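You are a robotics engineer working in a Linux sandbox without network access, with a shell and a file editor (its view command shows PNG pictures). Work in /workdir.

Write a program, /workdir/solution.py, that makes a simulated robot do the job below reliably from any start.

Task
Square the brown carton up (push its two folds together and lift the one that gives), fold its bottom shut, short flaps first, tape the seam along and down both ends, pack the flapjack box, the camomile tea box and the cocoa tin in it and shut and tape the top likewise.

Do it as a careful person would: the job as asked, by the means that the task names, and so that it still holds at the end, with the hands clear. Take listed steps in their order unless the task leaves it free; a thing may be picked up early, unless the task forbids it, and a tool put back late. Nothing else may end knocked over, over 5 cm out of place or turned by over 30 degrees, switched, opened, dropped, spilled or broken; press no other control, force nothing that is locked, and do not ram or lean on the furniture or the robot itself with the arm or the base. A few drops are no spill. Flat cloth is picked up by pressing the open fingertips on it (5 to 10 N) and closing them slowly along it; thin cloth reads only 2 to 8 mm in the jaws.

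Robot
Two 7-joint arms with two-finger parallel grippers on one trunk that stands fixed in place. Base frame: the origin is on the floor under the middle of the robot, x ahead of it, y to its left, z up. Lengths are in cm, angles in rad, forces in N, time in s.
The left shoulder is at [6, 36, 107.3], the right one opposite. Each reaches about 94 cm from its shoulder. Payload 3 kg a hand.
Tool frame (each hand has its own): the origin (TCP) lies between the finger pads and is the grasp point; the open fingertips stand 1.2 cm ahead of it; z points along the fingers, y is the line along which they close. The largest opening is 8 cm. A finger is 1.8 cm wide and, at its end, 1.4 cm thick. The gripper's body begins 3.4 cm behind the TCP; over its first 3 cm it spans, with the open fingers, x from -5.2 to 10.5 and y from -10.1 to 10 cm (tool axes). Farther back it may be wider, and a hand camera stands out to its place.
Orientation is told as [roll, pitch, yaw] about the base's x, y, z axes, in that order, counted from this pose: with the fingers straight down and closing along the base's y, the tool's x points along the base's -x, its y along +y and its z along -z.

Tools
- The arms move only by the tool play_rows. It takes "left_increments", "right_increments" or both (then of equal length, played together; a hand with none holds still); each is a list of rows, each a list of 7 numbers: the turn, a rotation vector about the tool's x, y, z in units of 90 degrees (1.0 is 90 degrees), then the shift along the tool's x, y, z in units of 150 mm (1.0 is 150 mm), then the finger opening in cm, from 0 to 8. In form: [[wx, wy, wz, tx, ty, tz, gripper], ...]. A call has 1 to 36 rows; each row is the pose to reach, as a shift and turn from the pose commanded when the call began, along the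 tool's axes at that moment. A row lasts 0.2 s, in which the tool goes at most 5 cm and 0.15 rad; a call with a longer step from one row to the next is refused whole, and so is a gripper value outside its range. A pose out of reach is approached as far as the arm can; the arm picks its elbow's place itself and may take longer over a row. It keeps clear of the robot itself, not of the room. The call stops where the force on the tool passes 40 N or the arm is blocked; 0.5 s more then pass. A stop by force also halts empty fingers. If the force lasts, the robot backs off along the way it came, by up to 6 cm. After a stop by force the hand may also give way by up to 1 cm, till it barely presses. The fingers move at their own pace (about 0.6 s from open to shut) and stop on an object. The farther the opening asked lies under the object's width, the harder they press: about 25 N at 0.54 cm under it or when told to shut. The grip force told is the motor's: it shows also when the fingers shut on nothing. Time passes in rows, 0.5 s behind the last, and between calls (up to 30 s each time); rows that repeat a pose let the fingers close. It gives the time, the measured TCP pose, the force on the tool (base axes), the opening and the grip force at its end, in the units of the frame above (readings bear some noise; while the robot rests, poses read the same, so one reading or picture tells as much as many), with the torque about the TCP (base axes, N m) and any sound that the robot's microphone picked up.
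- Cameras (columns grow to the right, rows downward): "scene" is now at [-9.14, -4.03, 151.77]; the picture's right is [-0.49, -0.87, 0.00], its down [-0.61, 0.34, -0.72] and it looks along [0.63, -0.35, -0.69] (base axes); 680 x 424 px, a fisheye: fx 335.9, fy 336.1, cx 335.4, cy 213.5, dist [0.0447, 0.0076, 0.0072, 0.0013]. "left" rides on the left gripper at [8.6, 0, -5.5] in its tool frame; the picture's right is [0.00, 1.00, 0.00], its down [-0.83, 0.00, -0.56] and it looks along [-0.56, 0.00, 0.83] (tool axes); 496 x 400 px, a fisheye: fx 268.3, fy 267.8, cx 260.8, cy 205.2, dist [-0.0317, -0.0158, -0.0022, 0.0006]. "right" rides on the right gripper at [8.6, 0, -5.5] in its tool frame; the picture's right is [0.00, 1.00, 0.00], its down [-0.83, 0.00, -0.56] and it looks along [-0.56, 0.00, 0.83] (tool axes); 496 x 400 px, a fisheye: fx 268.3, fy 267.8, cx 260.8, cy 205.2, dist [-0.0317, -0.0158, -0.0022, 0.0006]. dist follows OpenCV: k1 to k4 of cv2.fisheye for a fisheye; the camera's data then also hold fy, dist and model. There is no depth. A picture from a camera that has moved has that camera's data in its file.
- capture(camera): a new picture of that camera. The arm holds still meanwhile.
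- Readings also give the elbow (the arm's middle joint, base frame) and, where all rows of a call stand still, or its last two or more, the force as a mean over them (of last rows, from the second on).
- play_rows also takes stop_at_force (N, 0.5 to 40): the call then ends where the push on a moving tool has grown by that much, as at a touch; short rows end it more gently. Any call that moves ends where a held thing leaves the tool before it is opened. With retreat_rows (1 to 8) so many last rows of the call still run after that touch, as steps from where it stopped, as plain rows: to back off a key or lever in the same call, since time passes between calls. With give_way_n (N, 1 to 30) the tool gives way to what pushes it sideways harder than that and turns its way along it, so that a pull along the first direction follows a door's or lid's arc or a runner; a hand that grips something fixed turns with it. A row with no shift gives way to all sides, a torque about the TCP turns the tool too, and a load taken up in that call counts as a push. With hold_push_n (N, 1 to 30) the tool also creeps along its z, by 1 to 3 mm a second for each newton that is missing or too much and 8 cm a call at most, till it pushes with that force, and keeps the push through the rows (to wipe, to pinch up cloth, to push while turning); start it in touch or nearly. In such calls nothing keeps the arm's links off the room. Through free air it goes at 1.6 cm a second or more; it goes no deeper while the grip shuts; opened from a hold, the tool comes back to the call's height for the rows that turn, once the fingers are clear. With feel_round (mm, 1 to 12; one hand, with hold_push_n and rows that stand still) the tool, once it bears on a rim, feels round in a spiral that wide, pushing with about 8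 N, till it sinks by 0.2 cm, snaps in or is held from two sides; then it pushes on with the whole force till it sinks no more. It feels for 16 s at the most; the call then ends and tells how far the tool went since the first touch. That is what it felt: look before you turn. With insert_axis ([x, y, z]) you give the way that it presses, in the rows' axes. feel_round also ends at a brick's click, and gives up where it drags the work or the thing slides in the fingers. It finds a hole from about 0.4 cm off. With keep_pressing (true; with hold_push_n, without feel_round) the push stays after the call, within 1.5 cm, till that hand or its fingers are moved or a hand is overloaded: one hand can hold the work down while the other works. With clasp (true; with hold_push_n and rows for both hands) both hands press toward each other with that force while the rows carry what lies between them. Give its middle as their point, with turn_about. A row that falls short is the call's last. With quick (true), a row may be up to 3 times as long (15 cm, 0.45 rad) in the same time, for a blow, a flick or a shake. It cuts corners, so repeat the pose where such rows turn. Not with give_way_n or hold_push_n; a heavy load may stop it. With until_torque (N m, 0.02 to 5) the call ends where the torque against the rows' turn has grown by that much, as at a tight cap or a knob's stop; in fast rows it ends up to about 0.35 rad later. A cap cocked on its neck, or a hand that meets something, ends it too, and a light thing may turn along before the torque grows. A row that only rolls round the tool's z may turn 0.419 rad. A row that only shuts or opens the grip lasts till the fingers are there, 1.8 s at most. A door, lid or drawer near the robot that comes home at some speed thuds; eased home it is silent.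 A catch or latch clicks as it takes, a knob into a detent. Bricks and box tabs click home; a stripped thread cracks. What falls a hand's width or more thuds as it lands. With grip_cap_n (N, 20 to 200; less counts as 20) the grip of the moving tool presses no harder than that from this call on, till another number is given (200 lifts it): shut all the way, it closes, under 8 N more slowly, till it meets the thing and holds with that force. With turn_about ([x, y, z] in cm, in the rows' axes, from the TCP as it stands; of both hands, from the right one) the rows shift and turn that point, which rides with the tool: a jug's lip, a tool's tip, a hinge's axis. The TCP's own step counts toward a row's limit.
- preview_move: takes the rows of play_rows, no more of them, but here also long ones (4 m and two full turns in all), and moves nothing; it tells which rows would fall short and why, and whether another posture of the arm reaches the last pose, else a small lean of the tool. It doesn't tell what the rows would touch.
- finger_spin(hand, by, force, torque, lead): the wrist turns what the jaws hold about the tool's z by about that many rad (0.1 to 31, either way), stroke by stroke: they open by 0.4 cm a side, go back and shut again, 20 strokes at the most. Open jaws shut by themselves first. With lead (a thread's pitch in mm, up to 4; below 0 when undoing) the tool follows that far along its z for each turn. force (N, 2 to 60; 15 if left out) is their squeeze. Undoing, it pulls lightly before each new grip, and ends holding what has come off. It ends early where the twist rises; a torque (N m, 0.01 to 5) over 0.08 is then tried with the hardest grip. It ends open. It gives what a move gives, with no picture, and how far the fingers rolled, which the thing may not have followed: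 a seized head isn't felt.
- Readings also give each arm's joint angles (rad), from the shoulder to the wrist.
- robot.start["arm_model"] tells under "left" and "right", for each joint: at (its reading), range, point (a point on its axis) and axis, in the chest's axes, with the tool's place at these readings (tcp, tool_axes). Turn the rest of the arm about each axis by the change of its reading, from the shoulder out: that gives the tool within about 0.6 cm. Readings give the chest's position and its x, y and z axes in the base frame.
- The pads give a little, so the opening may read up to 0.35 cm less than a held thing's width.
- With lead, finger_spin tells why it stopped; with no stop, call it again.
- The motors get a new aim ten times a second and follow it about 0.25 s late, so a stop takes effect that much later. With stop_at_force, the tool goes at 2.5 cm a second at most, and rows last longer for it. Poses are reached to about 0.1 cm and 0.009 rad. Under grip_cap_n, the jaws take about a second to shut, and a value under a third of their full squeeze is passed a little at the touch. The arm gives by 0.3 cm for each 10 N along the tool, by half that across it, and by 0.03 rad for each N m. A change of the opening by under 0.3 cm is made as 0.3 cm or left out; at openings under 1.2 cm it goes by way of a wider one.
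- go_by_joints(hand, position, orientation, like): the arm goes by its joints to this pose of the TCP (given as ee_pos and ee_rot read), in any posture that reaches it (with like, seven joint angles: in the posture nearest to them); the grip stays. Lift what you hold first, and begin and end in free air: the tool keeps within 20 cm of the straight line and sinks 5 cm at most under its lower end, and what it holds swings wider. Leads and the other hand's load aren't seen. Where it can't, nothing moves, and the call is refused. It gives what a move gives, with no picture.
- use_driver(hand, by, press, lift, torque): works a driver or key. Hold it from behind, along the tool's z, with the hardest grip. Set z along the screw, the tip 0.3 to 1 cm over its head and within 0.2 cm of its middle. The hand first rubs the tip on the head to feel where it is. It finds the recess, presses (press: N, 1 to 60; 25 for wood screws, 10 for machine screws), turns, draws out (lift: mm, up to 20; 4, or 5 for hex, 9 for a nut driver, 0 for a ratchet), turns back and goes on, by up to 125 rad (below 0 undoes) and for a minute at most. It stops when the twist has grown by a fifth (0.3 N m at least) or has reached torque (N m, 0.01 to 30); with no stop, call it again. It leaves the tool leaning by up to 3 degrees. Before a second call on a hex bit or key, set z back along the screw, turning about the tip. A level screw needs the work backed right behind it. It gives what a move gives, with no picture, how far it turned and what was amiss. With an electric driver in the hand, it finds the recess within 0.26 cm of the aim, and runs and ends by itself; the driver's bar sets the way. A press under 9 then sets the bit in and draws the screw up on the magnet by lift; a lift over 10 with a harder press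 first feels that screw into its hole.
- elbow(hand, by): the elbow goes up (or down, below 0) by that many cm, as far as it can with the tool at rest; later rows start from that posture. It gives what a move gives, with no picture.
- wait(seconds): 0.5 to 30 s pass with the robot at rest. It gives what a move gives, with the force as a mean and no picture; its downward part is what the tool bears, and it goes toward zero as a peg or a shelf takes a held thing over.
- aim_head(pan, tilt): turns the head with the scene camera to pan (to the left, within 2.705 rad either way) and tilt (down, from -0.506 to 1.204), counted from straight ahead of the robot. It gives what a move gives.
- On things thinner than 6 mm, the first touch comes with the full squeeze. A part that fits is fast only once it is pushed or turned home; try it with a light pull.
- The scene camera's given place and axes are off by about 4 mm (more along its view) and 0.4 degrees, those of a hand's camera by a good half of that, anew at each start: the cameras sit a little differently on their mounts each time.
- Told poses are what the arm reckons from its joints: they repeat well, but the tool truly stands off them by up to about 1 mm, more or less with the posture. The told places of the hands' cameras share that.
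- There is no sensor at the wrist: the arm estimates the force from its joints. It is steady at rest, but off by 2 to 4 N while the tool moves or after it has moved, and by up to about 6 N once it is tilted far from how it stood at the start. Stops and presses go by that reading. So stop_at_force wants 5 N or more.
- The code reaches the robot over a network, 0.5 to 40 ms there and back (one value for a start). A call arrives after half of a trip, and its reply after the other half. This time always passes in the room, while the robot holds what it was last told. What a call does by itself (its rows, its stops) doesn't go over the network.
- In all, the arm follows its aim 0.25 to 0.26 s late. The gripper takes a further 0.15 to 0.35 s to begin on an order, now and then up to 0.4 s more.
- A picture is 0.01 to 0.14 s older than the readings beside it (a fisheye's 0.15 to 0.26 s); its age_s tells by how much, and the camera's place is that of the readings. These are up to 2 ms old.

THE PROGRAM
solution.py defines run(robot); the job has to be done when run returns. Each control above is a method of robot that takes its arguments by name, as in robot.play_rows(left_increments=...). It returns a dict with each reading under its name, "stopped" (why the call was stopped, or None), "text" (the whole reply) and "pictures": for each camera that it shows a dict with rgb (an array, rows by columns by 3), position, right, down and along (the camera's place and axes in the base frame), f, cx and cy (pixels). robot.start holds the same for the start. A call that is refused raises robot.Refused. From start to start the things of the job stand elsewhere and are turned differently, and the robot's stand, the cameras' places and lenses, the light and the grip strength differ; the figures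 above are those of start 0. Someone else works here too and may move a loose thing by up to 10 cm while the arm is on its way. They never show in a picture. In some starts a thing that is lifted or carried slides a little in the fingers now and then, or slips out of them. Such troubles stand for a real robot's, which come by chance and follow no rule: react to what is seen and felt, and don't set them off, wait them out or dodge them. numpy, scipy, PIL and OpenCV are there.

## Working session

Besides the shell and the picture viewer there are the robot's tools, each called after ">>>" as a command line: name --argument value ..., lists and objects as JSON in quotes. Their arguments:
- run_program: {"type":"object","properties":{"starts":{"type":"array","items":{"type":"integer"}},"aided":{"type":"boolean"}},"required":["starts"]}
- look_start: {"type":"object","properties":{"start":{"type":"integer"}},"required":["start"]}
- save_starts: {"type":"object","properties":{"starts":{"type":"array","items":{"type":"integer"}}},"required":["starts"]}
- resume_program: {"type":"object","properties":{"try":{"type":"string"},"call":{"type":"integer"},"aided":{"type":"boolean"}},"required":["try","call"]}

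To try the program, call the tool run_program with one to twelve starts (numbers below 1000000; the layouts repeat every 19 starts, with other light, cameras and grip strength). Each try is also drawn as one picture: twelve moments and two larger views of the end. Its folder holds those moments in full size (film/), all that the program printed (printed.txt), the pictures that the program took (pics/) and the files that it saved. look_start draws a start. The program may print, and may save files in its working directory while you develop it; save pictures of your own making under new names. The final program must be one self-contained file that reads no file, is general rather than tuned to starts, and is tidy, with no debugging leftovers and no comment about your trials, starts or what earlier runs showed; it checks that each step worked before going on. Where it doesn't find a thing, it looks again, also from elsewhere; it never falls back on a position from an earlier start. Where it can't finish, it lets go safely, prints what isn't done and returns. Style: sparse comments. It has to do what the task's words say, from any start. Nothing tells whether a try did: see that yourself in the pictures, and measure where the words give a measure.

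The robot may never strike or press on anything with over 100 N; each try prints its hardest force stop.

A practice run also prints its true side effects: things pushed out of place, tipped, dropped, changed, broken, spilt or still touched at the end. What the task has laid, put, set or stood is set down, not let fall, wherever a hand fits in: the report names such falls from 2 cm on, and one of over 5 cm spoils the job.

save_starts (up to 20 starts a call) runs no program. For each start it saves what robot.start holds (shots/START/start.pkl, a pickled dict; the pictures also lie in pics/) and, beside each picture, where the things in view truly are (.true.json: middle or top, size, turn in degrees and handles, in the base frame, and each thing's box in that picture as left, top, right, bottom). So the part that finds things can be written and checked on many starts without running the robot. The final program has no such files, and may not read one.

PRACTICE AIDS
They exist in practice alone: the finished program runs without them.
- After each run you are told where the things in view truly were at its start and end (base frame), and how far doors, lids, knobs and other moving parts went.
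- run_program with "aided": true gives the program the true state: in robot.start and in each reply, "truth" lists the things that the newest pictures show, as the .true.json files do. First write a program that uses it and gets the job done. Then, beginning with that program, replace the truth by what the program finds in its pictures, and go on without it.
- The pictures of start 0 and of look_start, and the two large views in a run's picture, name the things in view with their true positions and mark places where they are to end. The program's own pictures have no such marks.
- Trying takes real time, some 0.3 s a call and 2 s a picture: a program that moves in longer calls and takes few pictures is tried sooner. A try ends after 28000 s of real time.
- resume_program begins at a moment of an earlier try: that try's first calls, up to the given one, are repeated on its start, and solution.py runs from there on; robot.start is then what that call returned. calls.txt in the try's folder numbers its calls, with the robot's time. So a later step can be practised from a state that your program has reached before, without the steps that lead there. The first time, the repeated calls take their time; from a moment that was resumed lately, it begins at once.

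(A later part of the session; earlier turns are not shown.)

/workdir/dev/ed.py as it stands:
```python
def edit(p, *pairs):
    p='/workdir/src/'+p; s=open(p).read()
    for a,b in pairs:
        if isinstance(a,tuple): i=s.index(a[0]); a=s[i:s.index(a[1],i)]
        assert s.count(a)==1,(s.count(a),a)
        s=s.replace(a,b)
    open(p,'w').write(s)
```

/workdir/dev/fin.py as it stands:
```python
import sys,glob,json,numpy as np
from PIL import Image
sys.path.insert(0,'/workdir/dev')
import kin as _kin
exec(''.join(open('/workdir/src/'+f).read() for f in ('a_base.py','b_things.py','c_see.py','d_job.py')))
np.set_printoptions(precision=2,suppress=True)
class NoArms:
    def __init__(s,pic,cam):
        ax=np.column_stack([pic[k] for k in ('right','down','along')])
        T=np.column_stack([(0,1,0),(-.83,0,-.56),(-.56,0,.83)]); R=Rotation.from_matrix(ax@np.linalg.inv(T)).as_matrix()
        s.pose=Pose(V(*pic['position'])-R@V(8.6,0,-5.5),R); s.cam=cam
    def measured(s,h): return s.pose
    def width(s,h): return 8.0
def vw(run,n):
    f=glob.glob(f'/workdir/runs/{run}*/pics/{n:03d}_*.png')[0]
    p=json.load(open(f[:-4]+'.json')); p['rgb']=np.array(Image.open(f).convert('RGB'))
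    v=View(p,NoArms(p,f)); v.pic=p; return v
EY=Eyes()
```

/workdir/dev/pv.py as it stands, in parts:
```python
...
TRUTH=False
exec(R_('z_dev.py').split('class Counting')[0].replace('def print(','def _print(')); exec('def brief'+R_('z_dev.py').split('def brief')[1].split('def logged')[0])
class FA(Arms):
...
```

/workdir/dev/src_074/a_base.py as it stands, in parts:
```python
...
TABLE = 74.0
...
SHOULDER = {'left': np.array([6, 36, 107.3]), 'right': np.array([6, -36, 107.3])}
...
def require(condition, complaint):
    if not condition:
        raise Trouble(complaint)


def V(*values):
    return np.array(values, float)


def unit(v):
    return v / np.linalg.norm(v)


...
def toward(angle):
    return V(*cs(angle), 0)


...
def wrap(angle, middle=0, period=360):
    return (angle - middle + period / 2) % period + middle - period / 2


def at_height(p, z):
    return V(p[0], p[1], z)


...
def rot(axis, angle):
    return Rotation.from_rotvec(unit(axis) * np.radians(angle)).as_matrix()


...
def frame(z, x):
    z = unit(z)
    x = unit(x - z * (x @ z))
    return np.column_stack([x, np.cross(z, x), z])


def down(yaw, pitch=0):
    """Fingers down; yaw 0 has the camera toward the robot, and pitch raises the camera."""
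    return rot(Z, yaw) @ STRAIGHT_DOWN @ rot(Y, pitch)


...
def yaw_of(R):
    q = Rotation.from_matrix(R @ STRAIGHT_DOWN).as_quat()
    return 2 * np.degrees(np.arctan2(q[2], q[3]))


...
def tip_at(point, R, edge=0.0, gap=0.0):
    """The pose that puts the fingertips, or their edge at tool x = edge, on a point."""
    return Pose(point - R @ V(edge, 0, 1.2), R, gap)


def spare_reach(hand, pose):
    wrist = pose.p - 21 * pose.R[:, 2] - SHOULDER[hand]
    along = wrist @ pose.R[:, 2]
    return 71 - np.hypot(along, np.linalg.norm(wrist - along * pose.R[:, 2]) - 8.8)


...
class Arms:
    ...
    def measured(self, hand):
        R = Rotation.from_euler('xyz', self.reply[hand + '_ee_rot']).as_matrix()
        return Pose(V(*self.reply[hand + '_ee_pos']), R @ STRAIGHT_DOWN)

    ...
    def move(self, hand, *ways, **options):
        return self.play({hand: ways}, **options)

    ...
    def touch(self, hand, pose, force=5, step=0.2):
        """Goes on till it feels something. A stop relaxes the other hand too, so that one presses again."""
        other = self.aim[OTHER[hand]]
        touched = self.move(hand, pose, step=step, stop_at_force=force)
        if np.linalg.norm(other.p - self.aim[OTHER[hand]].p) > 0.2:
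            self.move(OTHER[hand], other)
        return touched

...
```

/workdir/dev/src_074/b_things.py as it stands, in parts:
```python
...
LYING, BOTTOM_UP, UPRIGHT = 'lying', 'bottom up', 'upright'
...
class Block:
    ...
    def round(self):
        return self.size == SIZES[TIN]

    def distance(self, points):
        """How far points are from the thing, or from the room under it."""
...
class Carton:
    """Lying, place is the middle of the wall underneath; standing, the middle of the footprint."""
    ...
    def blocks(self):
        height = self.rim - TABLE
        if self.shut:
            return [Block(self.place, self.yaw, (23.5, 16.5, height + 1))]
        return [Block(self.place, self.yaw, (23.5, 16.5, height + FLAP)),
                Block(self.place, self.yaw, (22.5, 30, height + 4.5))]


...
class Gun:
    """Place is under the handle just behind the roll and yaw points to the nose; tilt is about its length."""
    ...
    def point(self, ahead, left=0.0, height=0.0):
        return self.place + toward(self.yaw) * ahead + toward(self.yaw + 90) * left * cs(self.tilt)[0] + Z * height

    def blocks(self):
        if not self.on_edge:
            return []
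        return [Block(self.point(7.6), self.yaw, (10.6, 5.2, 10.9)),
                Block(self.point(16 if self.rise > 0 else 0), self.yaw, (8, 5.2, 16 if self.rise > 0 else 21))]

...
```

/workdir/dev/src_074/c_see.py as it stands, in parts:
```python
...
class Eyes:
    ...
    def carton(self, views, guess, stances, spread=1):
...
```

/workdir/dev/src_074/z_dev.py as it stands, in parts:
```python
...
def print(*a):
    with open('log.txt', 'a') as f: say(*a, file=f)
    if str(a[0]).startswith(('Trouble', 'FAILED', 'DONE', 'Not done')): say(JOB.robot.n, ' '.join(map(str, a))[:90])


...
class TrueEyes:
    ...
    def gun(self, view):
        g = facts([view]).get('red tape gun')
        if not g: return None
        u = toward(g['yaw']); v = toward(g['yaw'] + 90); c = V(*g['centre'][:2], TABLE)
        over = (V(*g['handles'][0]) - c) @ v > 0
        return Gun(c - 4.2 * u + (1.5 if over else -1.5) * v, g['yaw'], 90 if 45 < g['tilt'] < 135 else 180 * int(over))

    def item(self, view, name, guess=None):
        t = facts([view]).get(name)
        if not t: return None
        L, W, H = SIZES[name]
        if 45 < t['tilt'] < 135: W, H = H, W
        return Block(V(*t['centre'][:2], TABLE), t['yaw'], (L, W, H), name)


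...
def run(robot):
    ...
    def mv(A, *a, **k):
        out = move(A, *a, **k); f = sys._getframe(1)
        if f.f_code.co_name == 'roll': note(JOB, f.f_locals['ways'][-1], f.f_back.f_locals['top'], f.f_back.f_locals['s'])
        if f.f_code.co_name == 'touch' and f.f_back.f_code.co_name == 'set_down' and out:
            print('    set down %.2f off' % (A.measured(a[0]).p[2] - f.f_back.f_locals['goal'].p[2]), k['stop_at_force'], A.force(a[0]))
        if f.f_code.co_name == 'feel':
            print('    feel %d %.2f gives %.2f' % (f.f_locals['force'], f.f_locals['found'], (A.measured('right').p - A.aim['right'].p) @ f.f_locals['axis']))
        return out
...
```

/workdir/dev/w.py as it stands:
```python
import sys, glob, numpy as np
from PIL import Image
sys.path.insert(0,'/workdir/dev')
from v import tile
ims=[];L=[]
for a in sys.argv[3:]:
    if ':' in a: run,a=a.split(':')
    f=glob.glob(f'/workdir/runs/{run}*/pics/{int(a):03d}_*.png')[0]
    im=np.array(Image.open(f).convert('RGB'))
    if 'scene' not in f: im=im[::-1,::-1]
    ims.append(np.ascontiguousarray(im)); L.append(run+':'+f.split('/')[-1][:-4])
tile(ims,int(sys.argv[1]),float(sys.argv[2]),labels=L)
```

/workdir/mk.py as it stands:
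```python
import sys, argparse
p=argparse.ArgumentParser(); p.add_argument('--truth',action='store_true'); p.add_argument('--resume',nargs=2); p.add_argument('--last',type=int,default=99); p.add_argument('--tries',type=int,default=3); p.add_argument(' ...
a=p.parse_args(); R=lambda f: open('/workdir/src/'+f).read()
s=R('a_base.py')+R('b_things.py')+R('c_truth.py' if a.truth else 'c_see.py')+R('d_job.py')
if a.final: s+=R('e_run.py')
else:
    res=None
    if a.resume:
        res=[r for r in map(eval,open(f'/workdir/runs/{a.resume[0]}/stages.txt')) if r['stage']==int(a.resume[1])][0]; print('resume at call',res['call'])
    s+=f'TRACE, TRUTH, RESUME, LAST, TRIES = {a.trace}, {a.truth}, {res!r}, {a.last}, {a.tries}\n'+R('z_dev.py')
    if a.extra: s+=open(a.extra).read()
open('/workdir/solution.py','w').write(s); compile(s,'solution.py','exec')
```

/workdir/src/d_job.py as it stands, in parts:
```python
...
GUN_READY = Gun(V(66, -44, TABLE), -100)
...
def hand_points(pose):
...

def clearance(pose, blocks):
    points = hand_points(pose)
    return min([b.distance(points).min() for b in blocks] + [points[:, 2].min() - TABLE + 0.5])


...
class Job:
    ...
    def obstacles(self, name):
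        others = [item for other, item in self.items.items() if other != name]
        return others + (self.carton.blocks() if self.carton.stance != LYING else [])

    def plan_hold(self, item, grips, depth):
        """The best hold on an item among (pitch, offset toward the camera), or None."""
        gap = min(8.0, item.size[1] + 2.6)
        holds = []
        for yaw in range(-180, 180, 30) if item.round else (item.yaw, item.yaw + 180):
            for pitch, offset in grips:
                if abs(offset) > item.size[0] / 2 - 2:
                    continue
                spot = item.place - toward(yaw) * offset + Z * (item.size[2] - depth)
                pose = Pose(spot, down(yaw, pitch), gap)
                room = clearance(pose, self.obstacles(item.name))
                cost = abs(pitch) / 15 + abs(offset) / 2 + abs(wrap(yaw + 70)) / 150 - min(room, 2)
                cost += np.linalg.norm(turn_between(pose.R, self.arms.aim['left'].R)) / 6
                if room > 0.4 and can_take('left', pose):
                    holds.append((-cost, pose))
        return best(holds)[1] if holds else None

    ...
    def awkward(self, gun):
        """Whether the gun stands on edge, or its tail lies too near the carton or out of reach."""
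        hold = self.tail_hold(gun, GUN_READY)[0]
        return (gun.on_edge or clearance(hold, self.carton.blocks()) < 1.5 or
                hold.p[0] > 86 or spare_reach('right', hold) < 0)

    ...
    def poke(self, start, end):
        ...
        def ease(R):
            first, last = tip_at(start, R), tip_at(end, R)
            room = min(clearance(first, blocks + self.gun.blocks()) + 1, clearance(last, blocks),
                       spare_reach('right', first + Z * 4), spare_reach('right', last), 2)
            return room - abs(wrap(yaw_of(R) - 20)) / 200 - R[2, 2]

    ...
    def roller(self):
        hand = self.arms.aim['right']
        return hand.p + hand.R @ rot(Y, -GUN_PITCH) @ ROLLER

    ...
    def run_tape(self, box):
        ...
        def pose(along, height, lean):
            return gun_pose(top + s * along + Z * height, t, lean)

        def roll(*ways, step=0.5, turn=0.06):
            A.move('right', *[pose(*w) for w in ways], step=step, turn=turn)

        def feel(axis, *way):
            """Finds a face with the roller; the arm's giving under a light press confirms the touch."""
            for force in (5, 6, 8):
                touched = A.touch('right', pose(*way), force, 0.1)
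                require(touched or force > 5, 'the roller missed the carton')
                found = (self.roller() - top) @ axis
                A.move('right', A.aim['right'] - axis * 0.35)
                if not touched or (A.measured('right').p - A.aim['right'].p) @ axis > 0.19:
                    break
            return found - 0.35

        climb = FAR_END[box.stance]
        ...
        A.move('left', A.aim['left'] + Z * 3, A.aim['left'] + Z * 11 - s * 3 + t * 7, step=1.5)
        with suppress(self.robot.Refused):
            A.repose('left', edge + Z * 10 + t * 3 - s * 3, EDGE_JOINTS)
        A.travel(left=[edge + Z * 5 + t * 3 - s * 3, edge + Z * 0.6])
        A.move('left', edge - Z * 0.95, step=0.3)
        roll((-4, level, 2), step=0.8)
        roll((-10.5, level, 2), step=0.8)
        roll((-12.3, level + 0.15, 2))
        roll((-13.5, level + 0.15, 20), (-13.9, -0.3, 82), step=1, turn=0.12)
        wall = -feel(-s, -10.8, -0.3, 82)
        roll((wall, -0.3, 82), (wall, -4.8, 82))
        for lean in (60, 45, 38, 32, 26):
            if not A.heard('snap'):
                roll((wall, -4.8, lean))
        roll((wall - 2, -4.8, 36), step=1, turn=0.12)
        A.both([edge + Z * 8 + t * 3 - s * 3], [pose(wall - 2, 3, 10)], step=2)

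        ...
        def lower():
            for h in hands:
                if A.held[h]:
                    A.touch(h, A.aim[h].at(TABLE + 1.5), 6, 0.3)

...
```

```bash
cd /workdir
ls runs/074_start50/pics/*.png | xargs -n1 basename | tr '\n' ' '; awk '$2>250' runs/074_start50/calls.txt | awk '{printf "%s:%.1f%s ", $1, $2-p, ($4=="play_rows"?"":"["substr($4,1,1)"]"); p=$2} $4=="capture"{print ""}' | awk 'length>150'
```

```text
000_left.png 000_right.png 000_scene.png 004_left.png 005_right.png 010_left.png 021_left.png 025_left.png 028_left.png 036_left.png 040_left.png 054_left.png 068_left.png 082_right.png 091_right.png 100_right.png 129_left.png 130_right.png 145_left.png 146_right.png 150_left.png 151_right.png 163_left.png 164_right.png 172_left.png 173_right.png 183_left.png 184_right.png 196_left.png 197_right.png 219_right.png 225_right.png 237_right.png 276_left.png 277_right.png 294_right.png 300_right.png 311_right.png 360_left.png 361_right.png 364_left.png 365_right.png 379_left.png 380_right.png 386_left.png 387_right.png 391_left.png 392_right.png 396_left.png 399_left.png 412_left.png 416_left.png 417_right.png 421_left.png 434_left.png 437_left.png 438_right.png 442_left.png 455_left.png 458_left.png 459_right.png 465_left.png 466_right.png 469_left.png 470_right.png 480_left.png 481_right.png 490_left.png 491_right.png 512_right.png 517_right.png 564_left.png 565_right.png 572_right.png 583_right.png 162:5.5 163:1.7 164:1.5 165:2.3 166:1.6 167:3.5 168:2.2 169:2.0 170:1.7 171:3.7 172:1.3 173:3.9 174:1.7 175:2.3 176:1.6 177:1.3 178:2.5 179:2.5 180:1.0[w] 181:0.0[c] 
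198:1.5 199:3.3 200:1.3 201:2.7 202:4.1 203:2.1 204:1.6 205:0.7 206:0.7 207:1.6 208:0.7 209:0.8 210:1.8 211:0.7 212:0.8 213:1.5 214:0.9 215:0.9 216:0.9 217:7.7 218:4.7 219:1.3 220:5.8 221:2.6 222:2.9 223:2.7 224:2.4 225:1.3 226:2.1 227:1.4 228:0.7 229:0.9 230:2.2[g] 231:6.7 232:1.0[w] 233:0.0[c] 
267:1.5 268:3.4 269:1.3 270:2.8 271:4.1 272:2.3 273:3.2 274:0.7 275:0.7 276:0.7 277:1.1 278:1.1 279:0.9 280:7.7 281:4.8 282:1.3 283:3.0 284:1.0 285:0.7 286:3.9 287:2.5 288:2.6[g] 289:1.5 290:1.7 291:2.3 292:2.3 293:1.5 294:6.3 295:3.9 296:0.7 297:0.7 298:2.5 299:3.7 300:2.5 301:1.5 302:0.9 303:1.9 304:3.5 305:3.1 306:2.7 307:1.1 308:1.2 309:6.9 310:1.0[w] 311:0.0[c] 
437:5.6 438:1.7 439:1.5 440:2.3 441:1.5 442:3.5 443:2.3 444:2.0 445:1.8 446:3.7 447:1.3 448:4.9 449:1.7 450:2.3 451:2.2 452:1.3 453:3.3 454:2.5 455:1.0[w] 456:0.0[c] 
462:1.5 463:3.3 464:1.5 465:3.0 466:4.1 467:1.9 468:4.2 469:0.7 470:0.7 471:0.7 472:0.8 473:0.9 474:0.9 475:0.7 476:7.7 477:4.5 478:1.3 479:3.2 480:0.7 481:0.7 482:4.1 483:2.5 484:3.8[g] 485:1.3 486:1.5 487:2.3 488:2.3 489:1.5 490:6.5 491:4.0 492:0.7 493:0.7 494:2.5 495:3.5 496:1.9 497:2.0 498:2.7 499:2.8 500:2.7 501:1.3 502:1.2 503:6.9 504:1.7[g] 505:1.0[w] 506:0.0[c] 
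```

```bash
cd /workdir && python dev/w.py 4 0.7 074_start50:196 197 219 237 276 277 294 361; cat > /tmp/t.py <<'E'
exec(open('/workdir/dev/fin.py').read())
r='074_start50'
for c in ((196,197),(219,),(276,277),(294,),(360,361)):
    box=EY.carton([vw(r,k) for k in c],Carton(BOTTOM_UP,V(62,-3,74),-28),[BOTTOM_UP])
    print(c,box and (box.place,box.yaw,box.skew,box.flaps))
E
python /tmp/t.py;  grep -h -A1 "14.0,-5.0,-70" runs/073_start*/log.txt runs/072*/log.txt runs/071*/log.txt| grep feel | awk '{printf "%s/%s ", $3,$5}'
```

```text
(196, 197) (array([62.31, -3.09, 74.  ]), np.float64(-29.75), np.float64(90.0), {'right': np.float64(1.5), 'left': np.float64(1.5), 'far': np.float64(58.5), 'near': np.float64(76.5)})
(219,) (array([63.98, -3.33, 74.  ]), np.float64(-35.9), np.float64(87.0), {'right': np.float64(93.0), 'left': np.float64(93.0), 'far': np.float64(93.0), 'near': np.float64(91.5)})
(276, 277) (array([63.15, -1.54, 74.  ]), np.float64(-33.05), np.float64(89.25), {'right': np.float64(54.0), 'left': np.float64(57.0), 'far': np.float64(88.5), 'near': np.float64(88.5)})
(294,) (array([63.2 , -1.49, 74.  ]), np.float64(-35.85), np.float64(87.75), {'right': np.float64(93.0), 'left': np.float64(93.0), 'far': np.float64(91.5), 'near': np.float64(87.0)})
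(360, 361) (array([63.33, -1.76, 74.  ]), np.float64(-36.05), np.float64(89.25), {'right': 90, 'left': 90, 'far': 90, 'near': 90})
12.06/0.27 12.49/0.26 12.44/0.20 12.14/0.27 12.80/0.31 12.49/0.29 12.40/0.31 12.46/0.30 12.39/0.27 12.02/0.30 12.32/0.31 11.74/0.26 grep: runs/072*/log.txt: No such file or directory
grep: runs/071*/log.txt: No such file or directory
```

View /tmp/a.png

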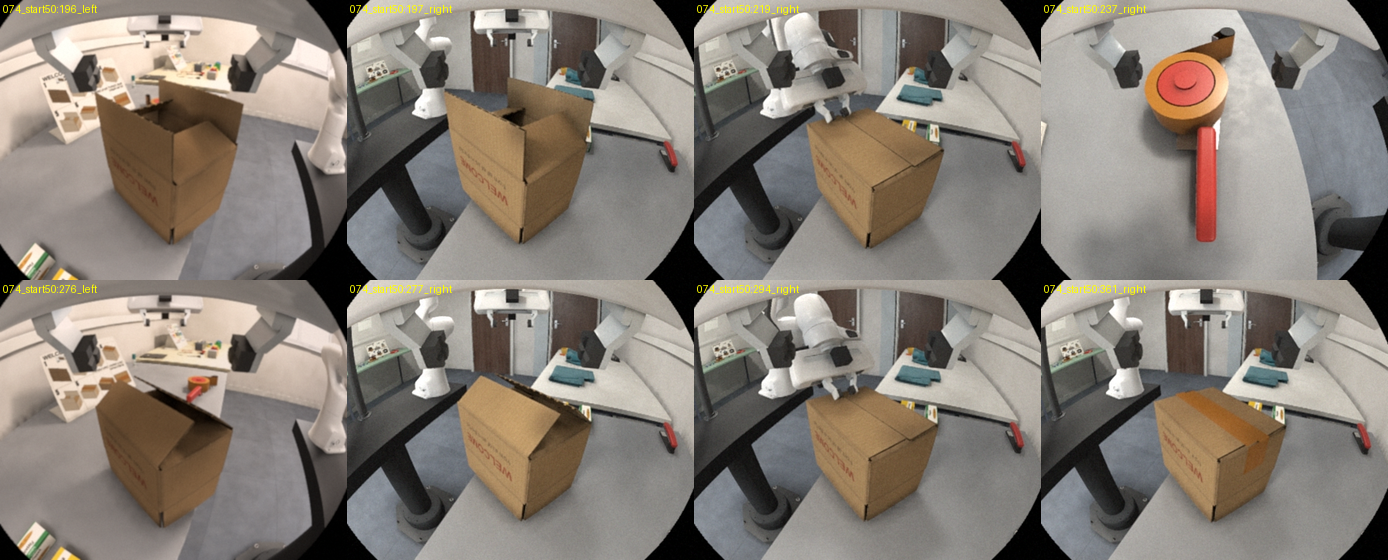

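```bash
cd /workdir && cat dev/ed.py; grep -n "clearance(" src/*.py; python - <<'E'
exec(open('dev/ed.py').read())
edit('a_base.py',
("""def spare_reach(hand, pose):
    wrist = pose.p - 21 * pose.R[:, 2] - SHOULDER[hand]
    along = wrist @ pose.R[:, 2]
    return 71 - np.hypot(along, np.linalg.norm(wrist - along * pose.R[:, 2]) - 8.8)
""","""def wrist_at(hand, pose):
    behind = pose.p - 21 * pose.R[:, 2]
    return behind + frame(pose.R[:, 2], SHOULDER[hand] - behind)[:, 0] * 8.8


def spare_reach(hand, pose):
    return 71 - np.linalg.norm(wrist_at(hand, pose) - SHOULDER[hand])
"""))
edit('d_job.py',
("""def clearance(pose, blocks):
    points = hand_points(pose)
    return min([b.distance(points).min() for b in blocks] + [points[:, 2].min() - TABLE + 0.5])
""","""def clearance(hand, pose, blocks):
    points, wrist = hand_points(pose), wrist_at(hand, pose)
    gaps = [min(b.distance(points).min(), b.distance(wrist) - 7) for b in blocks]
    return min(gaps + [points[:, 2].min() - TABLE + 0.5])
"""),
("room = clearance(pose, self.obstacles(item.name))","room = clearance('left', pose, self.obstacles(item.name))"),
("clearance(hold, self.carton.blocks())","clearance('right', hold, self.carton.blocks())"),
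("""            room = min(clearance(first, blocks + self.gun.blocks()) + 1, clearance(last, blocks),
""","""            room = min(clearance('right', first, blocks + self.gun.blocks()) + 1, clearance('right', last, blocks),
"""),
("""            for force in (5, 6, 8):
                touched = A.touch('right', pose(*way), force, 0.1)
                require(touched or force > 5, 'the roller missed the carton')
                found = (self.roller() - top) @ axis
                A.move('right', A.aim['right'] - axis * 0.35)
                if not touched or (A.measured('right').p - A.aim['right'].p) @ axis > 0.19:
                    break
            return found - 0.35
""","""            deepest, gives = pose(*way), 0.0
            require(A.touch('right', deepest, 5, 0.1), 'the roller missed the carton')
            while gives < 0.2 and (A.aim['right'].p - deepest.p) @ axis > -0.4:
                A.move('right', A.aim['right'] - axis * 0.35)
                gives = (A.measured('right').p - A.aim['right'].p) @ axis
            return (self.roller() - top) @ axis + gives - 0.3
"""),
("""(-13.9, -0.3, 82), step=1, turn=0.12)
        wall = -feel(-s, -10.8, -0.3, 82)
        roll((wall, -0.3, 82), (wall, -4.8, 82))
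""","""(-13.9, -1.1, 82), step=1, turn=0.12)
        wall = -feel(-s, -10.8, -1.1, 82)
        roll((wall, -1.1, 82), (wall, -4.8, 82))
"""))
edit('z_dev.py',
("""print('    feel %d %.2f gives %.2f' % (f.f_locals['force'], f.f_locals['found'], (A""","""print('    feel %.2f gives %.2f' % ((JOB.roller() - f.f_locals['top']) @ f.f_locals['axis'], (A"""))
E
grep -n -B3 -A22 "def feel" src/d_job.py; grep -n -A14 "def poke" src/d_job.py
```

```text
def edit(p, *pairs):
    p='/workdir/src/'+p; s=open(p).read()
    for a,b in pairs:
        if isinstance(a,tuple): i=s.index(a[0]); a=s[i:s.index(a[1],i)]
        assert s.count(a)==1,(s.count(a),a)
        s=s.replace(a,b)
    open(p,'w').write(s)
src/d_job.py:36:def clearance(pose, blocks):
src/d_job.py:145:                room = clearance(pose, self.obstacles(item.name))
src/d_job.py:487:        return (gun.on_edge or clearance(hold, self.carton.blocks()) < 1.5 or
src/d_job.py:508:            room = min(clearance(first, blocks + self.gun.blocks()) + 1, clearance(last, blocks),
659-        def roll(*ways, step=0.5, turn=0.06):
660-            A.move('right', *[pose(*w) for w in ways], step=step, turn=turn)
661-
662:        def feel(axis, *way):
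663-            """Finds a face with the roller; the arm's giving under a light press confirms the touch."""
664-            deepest, gives = pose(*way), 0.0
665-            require(A.touch('right', deepest, 5, 0.1), 'the roller missed the carton')
666-            while gives < 0.2 and (A.aim['right'].p - deepest.p) @ axis > -0.4:
667-                A.move('right', A.aim['right'] - axis * 0.35)
668-                gives = (A.measured('right').p - A.aim['right'].p) @ axis
669-            return (self.roller() - top) @ axis + gives - 0.3
670-
671-        climb = FAR_END[box.stance]
672-        roll((14, *climb[0]), step=2, turn=0.12)
673-        A.sync('right')
674-        wall = feel(s, 10.8, *climb[0])
675-        for height, lean in climb:
676-            roll((wall, height, lean))
677-        roll(*[(wall - 0.85 + 0.95 * cs(a)[0], 1.05 * cs(a)[1], lean) for a, lean in ((30, -58), (60, -28), (90, 0))])
678-        roll((wall - 1.45, 2.0, 2))
679-        level = feel(Z, wall - 1.45, -0.6, 2)
680-        roll((wall - 1.45, level, 2), (3, level, 2))
681-
682-        # The tape holds the flaps now, so the left hand makes way and holds the carton by its edge.
683-        edges = [tip_at(top + t * 6.3 - s * swing / 10, leaning(toward(box.yaw + 90 + swing), 48), 0.9, 4.0)
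684-                 for swing in (0, 8, 16, 24)]
503:    def poke(self, start, end):
504-        """Brings the right fingertips above a point, leaning so that they can go on to another; gives both poses."""
505-        blocks = self.carton.blocks()
506-
507-        def ease(R):
508-            first, last = tip_at(start, R), tip_at(end, R)
509-            room = min(clearance('right', first, blocks + self.gun.blocks()) + 1, clearance('right', last, blocks),
510-                       spare_reach('right', first + Z * 4), spare_reach('right', last), 2)
511-            return room - abs(wrap(yaw_of(R) - 20)) / 200 - R[2, 2]
512-
513-        R = max((rot(toward(side + 90), tilt) @ down(yaw) for side in (-175, -140, -105)
514-                 for tilt in (0, 15, 30, 42) for yaw in range(-75, 166, 15)), key=ease)
515-        first = tip_at(start, R)
516-        require(spare_reach('right', first) > -1, 'the tape gun is out of reach')
517-        self.go(100, right=first + Z * 4 - R[:, 2] * 10)
```

```bash
cd /workdir && cat > /tmp/t.py <<'E'
exec(open('/workdir/dev/fin.py').read())
box=Carton(BOTTOM_UP,V(63.67,-4.44,74),-32.75,flaps=dict(left=90,right=90))
for gun in (Gun(V(80.8,-20.9,74),178),Gun(V(84,-8,74),178),Gun(V(86,-2,74),90),Gun(V(80,-14,74),-90,180),Gun(V(70,-24,74),-30)):
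    spot = gun.point(7.6, 1, 5.5) if gun.tilt else gun.point(-2, 0, 4.6)
    stroke = at_height(GUN_READY.point(0) + X * 4 - spot, 0)
    stroke = unit(stroke) * np.clip(np.linalg.norm(stroke), 6, 22)
    start,end=spot,spot+stroke; blocks=box.blocks()
    def ease(R):
        first, last = tip_at(start, R), tip_at(end, R)
        room = min(clearance('right',first, blocks + gun.blocks()) + 1, clearance('right',last, blocks),
                   spare_reach('right', first + Z * 4), spare_reach('right', last), 2)
        return room - abs(wrap(yaw_of(R) - 20)) / 200 - R[2, 2]
    C=sorted([(round(ease(rot(toward(side + 90), tilt) @ down(yaw)),2),side,tilt,yaw) for side in (-175, -140, -105) for tilt in (0, 15, 30, 42) for yaw in range(-75, 166, 15)])[::-1]
    _,side,tilt,yaw=C[0]; R=rot(toward(side + 90), tilt) @ down(yaw); f=tip_at(start,R)
    print(spot,[tuple(map(float,c)) for c in C[:3]],wrist_at('right',f),blocks[0].distance(wrist_at('right',f)),spare_reach('right',f))
E
python /tmp/t.py; python mk.py
```

```text
[ 82.8  -20.97  78.6 ] [(2.94, -105.0, 15.0, 15.0), (2.92, -105.0, 15.0, 30.0), (2.87, -105.0, 15.0, 0.0)] [ 72.57 -27.21  99.26] 8.056653032962839 3.3685689035232116
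[86.   -8.07 78.6 ] [(0.53, -105.0, 42.0, 15.0), (0.5, -105.0, 42.0, 30.0), (0.45, -105.0, 42.0, 0.0)] [ 73.49 -21.63  93.77] 5.807046858662368 0.6807366987382863
[86.  -4.  78.6] [(-0.8, -140.0, 15.0, 15.0), (-0.82, -140.0, 15.0, 30.0), (-0.82, -175.0, 15.0, 15.0)] [ 73.51 -10.44  97.91] 4.261415723401015 -1.7989513351864588
[ 79.  -21.6  79.5] [(2.98, -105.0, 0.0, 15.0), (2.98, -140.0, 0.0, 15.0), (2.98, -175.0, 0.0, 15.0)] [ 70.37 -23.3  101.7 ] 8.050000000000011 5.15471371638192
[ 68.27 -23.    78.6 ] [(2.84, -105.0, 15.0, 45.0), (2.84, -140.0, 15.0, 45.0), (2.82, -105.0, 30.0, 30.0)] [ 58.04 -29.17  99.28] 15.592729734874961 17.907668180134365
```

>>> run_program --starts '[53,50,52,65,66,67,68,69,70,71,72,73]' --aided true

```text
start 53: the program ran to its end; ended at 450 s after 219 calls; force stops 1, the hardest at 44 N; side effects: none; picture: runs/076_start53/film.png
truly, at the start (base frame, cm): brown carton middle [66.1, -29.8, 74.2], turned -98.0 degrees; flapjack box middle [69.5, -5.8, 76.1], turned 68.0 degrees; brown carton inside top [61.2, -29.1, 81.8], turned -98.0 degrees; camomile tea box middle [83.6, 8.1, 76.4], turned 13.0 degrees; cocoa tin middle [71.1, 6.5, 76.8], turned -6.0 degrees; brown carton front bottom flap middle [56.8, -28.5, 74.2], turned to 0.0 degrees (shut 90.0, open 0.0); brown carton left bottom flap middle [57.7, -25.0, 74.8], turned to 0.0 degrees (shut 90.0, open 0.0); brown carton back bottom flap middle [54.7, -43.3, 75.1], turned to 0.0 degrees (shut 90.0, open 0.0); brown carton left wall middle [66.6, -26.3, 74.8], turned to 2.0 degrees (shut 90.0, open 0.0); brown carton back wall middle [64.0, -44.6, 75.1], turned to 178.0 degrees (shut 90.0, open 0.0); brown carton left top flap middle [75.5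, -27.6, 74.8], turned to 0.0 degrees (shut 90.0, open 0.0); brown carton front top flap middle [75.4, -31.1, 74.2], turned to 0.0 degrees (shut 90.0, open 0.0); brown carton back top flap middle [73.3, -45.9, 75.1], turned to 0.0 degrees (shut 90.0, open 0.0)
truly, at the end (base frame, cm): flapjack box middle [59.7, 26.1, 76.1], turned 90.0 degrees; camomile tea box middle [78.6, 26.1, 76.4], turned 90.0 degrees; cocoa tin middle [69.1, 25.8, 76.8], turned 24.0 degrees
truly, parts that move: brown carton front bottom flap turns from 90 (shut) to 0 (open) degrees: 0 at the start, -14.4 to 29 on the way, -7.8 at the end; brown carton left bottom flap turns from 90 (shut) to 0 (open) degrees: 0 at the start, 0 to 119.1 on the way, 92.7 at the end; brown carton back bottom flap turns from 90 (shut) to 0 (open) degrees: 0 at the start, -10.6 to 0 on the way, -5.9 at the end; brown carton left wall turns from 90 (shut) to 0 (open) degrees: 2 at the start, 2 to 90.7 on the way, 87.4 at the end; brown carton back wall turns from 90 (shut) to 0 (open) degrees: 178 at the start, 89.3 to 178 on the way, 92.6 at the end; brown carton left top flap turns from 90 (shut) to 0 (open) degrees: 0 at the start, 0 to 0 on the way, -0 at the end; brown carton front top flap turns from 90 (shut) to 0 (open) degrees: 0 at the start, -9.8 to 1.6 on the way, -0.3 at the end; brown carton back top flap turns from 90 (shut) to 0 (open) degrees: 0 at the start, 0 to 13.9 on the way, 5.9 at the end
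148 Trouble: stopped in row 5 (right hand): the force on the tool passed its limit at 44 N (th
177 Trouble: TrueEyes.carton() takes 4 positional arguments but 5 were given
187 Trouble: TrueEyes.carton() takes 4 positional arguments but 5 were given
197 Trouble: TrueEyes.carton() takes 4 positional arguments but 5 were given
207 Trouble: TrueEyes.carton() takes 4 positional arguments but 5 were given
217 Trouble: TrueEyes.carton() takes 4 positional arguments but 5 were given
219 FAILED shut and tape the bottom

start 50: the program ran to its end; ended at 1011 s after 471 calls; force stops 0; side effects: none; picture: runs/076_start50/film.png
truly, at the start (base frame, cm): brown carton middle [70.3, -23.4, 74.2], turned -65.0 degrees; flapjack box middle [79.1, 17.5, 76.1], turned 79.0 degrees; brown carton inside top [65.8, -25.5, 81.8], turned -65.0 degrees; camomile tea box middle [83.0, -2.9, 76.4], turned 4.0 degrees; cocoa tin middle [60.0, 7.1, 76.8], turned 84.0 degrees; brown carton left bottom flap middle [60.7, -24.1, 74.8], turned to 0.0 degrees (shut 90.0, open 0.0); brown carton front bottom flap middle [61.8, -27.4, 74.2], turned to 0.0 degrees (shut 90.0, open 0.0); brown carton left wall middle [68.8, -20.3, 74.8], turned to 2.0 degrees (shut 90.0, open 0.0); brown carton back bottom flap middle [68.2, -41.0, 75.1], turned to 0.0 degrees (shut 90.0, open 0.0); brown carton left top flap middle [76.9, -16.4, 74.8], turned to 0.0 degrees (shut 90.0, open 0.0); brown carton back wall middle [76.6, -37.0, 75.1], turned to 178.0 degrees (shut 90.0, open 0.0); brown carton front top flap middle [78.8, -19.5, 74.2], turned to 0.0 degrees (shut 90.0, open 0.0)
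truly, at the end (base frame, cm): brown carton middle [58.9, -10.0, 79.7], turned 150.0 degrees; brown carton right top flap middle [56.2, 0.6, 84.9], turned to 89.9 degrees (shut 90.0, open 0.0); brown carton back top flap middle [64.2, 0.2, 85.3], turned to 90.2 degrees (shut 90.0, open 0.0); brown carton right wall middle [52.8, 2.4, 79.7], turned to 87.8 degrees (shut 90.0, open 0.0); brown carton back wall middle [66.1, 3.6, 79.7], turned to 92.2 degrees (shut 90.0, open 0.0); brown carton front top flap middle [60.8, -6.7, 85.3], turned to 90.2 degrees (shut 90.0, open 0.0); brown carton left top flap middle [68.8, -7.0, 84.9], turned to 89.9 degrees (shut 90.0, open 0.0); red tape gun middle [79.0, -55.7, 76.9], turned -2.0 degrees
truly, parts that move: brown carton left bottom flap turns from 90 (shut) to 0 (open) degrees: 0 at the start, 0 to 111 on the way, 89.7 at the end; brown carton front bottom flap turns from 90 (shut) to 0 (open) degrees: 0 at the start, -1.7 to 90.3 on the way, 90 at the end; brown carton left wall turns from 90 (shut) to 0 (open) degrees: 2 at the start, 2 to 90.6 on the way, 87.8 at the end; brown carton back bottom flap turns from 90 (shut) to 0 (open) degrees: 0 at the start, -5.3 to 90.3 on the way, 90 at the end; brown carton left top flap turns from 90 (shut) to 0 (open) degrees: 0 at the start, 0 to 110.6 on the way, 89.9 at the end; brown carton back wall turns from 90 (shut) to 0 (open) degrees: 178 at the start, 89.4 to 178 on the way, 92.2 at the end; brown carton front top flap turns from 90 (shut) to 0 (open) degrees: 0 at the start, -114.7 to 90.3 on the way, 90.2 at the end; brown carton back top flap turns from 90 (shut) to 0 (open) degrees: 0 at the start, -113.2 to 90.3 on the way, 90.2 at the end
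12 Trouble: something is in the way of the left hand
84 Trouble: the carton did not open
471 DONE 471

start 52: the program ran to its end; ended at 1009 s after 467 calls; force stops 1, the hardest at 40 N; side effects: none; picture: runs/076_start52/film.png
truly, at the start (base frame, cm): brown carton middle [58.9, -23.8, 74.2], turned -91.0 degrees; flapjack box middle [71.9, 21.9, 76.1], turned 86.0 degrees; brown carton inside top [54.0, -23.7, 81.8], turned -91.0 degrees; camomile tea box middle [74.1, 4.0, 76.4], turned -5.0 degrees; cocoa tin middle [60.5, -6.9, 76.8], turned -68.0 degrees; brown carton back bottom flap middle [49.2, -38.6, 75.1], turned to 0.0 degrees (shut 90.0, open 0.0); brown carton front bottom flap middle [49.5, -23.6, 74.2], turned to 0.0 degrees (shut 90.0, open 0.0); brown carton left bottom flap middle [50.0, -20.1, 74.8], turned to 0.0 degrees (shut 90.0, open 0.0); brown carton back wall middle [58.6, -38.8, 75.1], turned to 178.0 degrees (shut 90.0, open 0.0); brown carton left wall middle [59.0, -20.3, 74.8], turned to 2.0 degrees (shut 90.0, open 0.0); brown carton back top flap middle [68.0, -39.0, 75.1], turned to 0.0 degrees (shut 90.0, open 0.0); brown carton front top flap middle [68.3, -24.0, 74.2], turned to 0.0 degrees (shut 90.0, open 0.0); brown carton left top flap middle [68.0, -20.5, 74.8], turned to 0.0 degrees (shut 90.0, open 0.0)
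truly, at the end (base frame, cm): brown carton middle [58.9, -9.8, 79.7], turned 150.0 degrees; brown carton right top flap middle [56.2, 0.9, 84.9], turned to 89.9 degrees (shut 90.0, open 0.0); brown carton back top flap middle [64.2, 0.5, 85.3], turned to 90.2 degrees (shut 90.0, open 0.0); brown carton right wall middle [52.9, 2.7, 79.7], turned to 87.4 degrees (shut 90.0, open 0.0); brown carton back wall middle [66.1, 3.8, 79.7], turned to 92.6 degrees (shut 90.0, open 0.0); brown carton front top flap middle [60.9, -6.5, 85.3], turned to 90.2 degrees (shut 90.0, open 0.0); brown carton left top flap middle [68.8, -6.8, 84.9], turned to 89.9 degrees (shut 90.0, open 0.0)
truly, parts that move: brown carton back bottom flap turns from 90 (shut) to 0 (open) degrees: 0 at the start, -5.2 to 90.3 on the way, 90 at the end; brown carton front bottom flap turns from 90 (shut) to 0 (open) degrees: 0 at the start, -1.5 to 90.3 on the way, 90 at the end; brown carton left bottom flap turns from 90 (shut) to 0 (open) degrees: 0 at the start, 0 to 110.9 on the way, 89.7 at the end; brown carton back wall turns from 90 (shut) to 0 (open) degrees: 178 at the start, 88.6 to 178 on the way, 92.6 at the end; brown carton left wall turns from 90 (shut) to 0 (open) degrees: 2 at the start, 2 to 91.4 on the way, 87.4 at the end; brown carton back top flap turns from 90 (shut) to 0 (open) degrees: 0 at the start, -112.7 to 90.3 on the way, 90.2 at the end; brown carton front top flap turns from 90 (shut) to 0 (open) degrees: 0 at the start, -115 to 90.3 on the way, 90.2 at the end; brown carton left top flap turns from 90 (shut) to 0 (open) degrees: 0 at the start, 0 to 115.5 on the way, 89.9 at the end
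62 Trouble: stopped in row 2 (right hand): the force on the tool passed its limit at 40 N (th
83 Trouble: the carton did not open
467 DONE 467

start 65: the program ran to its end; ended at 982 s after 451 calls; force stops 1, the hardest at 43 N; side effects: none; picture: runs/076_start65/film.png
truly, at the start (base frame, cm): brown carton middle [62.4, -13.0, 74.2], turned -86.0 degrees; flapjack box middle [73.8, 20.5, 76.1], turned -177.0 degrees; brown carton inside top [57.5, -13.4, 81.8], turned -86.0 degrees; camomile tea box middle [82.0, 0.7, 76.4], turned 142.0 degrees; cocoa tin middle [67.7, 6.4, 76.8], turned -36.0 degrees; brown carton back bottom flap middle [54.0, -28.6, 75.1], turned to 0.0 degrees (shut 90.0, open 0.0); brown carton front bottom flap middle [53.1, -13.7, 74.2], turned to 0.0 degrees (shut 90.0, open 0.0); brown carton left bottom flap middle [53.2, -10.1, 74.8], turned to 0.0 degrees (shut 90.0, open 0.0); brown carton back wall middle [63.4, -28.0, 75.1], turned to 178.0 degrees (shut 90.0, open 0.0); brown carton left wall middle [62.2, -9.5, 74.8], turned to 2.0 degrees (shut 90.0, open 0.0); brown carton back top flap middle [72.8, -27.4, 75.1], turned to 0.0 degrees (shut 90.0, open 0.0); brown carton front top flap middle [71.8, -12.4, 74.2], turned to 0.0 degrees (shut 90.0, open 0.0); brown carton left top flap middle [71.2, -8.9, 74.8], turned to 0.0 degrees (shut 90.0, open 0.0)
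truly, at the end (base frame, cm): brown carton middle [58.9, -9.5, 79.7], turned 151.0 degrees; brown carton right top flap middle [56.1, 1.1, 84.9], turned to 89.9 degrees (shut 90.0, open 0.0); brown carton back top flap middle [64.0, 0.9, 85.3], turned to 90.2 degrees (shut 90.0, open 0.0); brown carton right wall middle [52.7, 2.9, 79.7], turned to 87.4 degrees (shut 90.0, open 0.0); brown carton back wall middle [65.9, 4.2, 79.7], turned to 92.6 degrees (shut 90.0, open 0.0); brown carton front top flap middle [60.8, -6.1, 85.3], turned to 90.2 degrees (shut 90.0, open 0.0); brown carton left top flap middle [68.8, -6.4, 84.9], turned to 89.9 degrees (shut 90.0, open 0.0); red tape gun middle [79.3, -55.7, 76.9], turned 8.0 degrees
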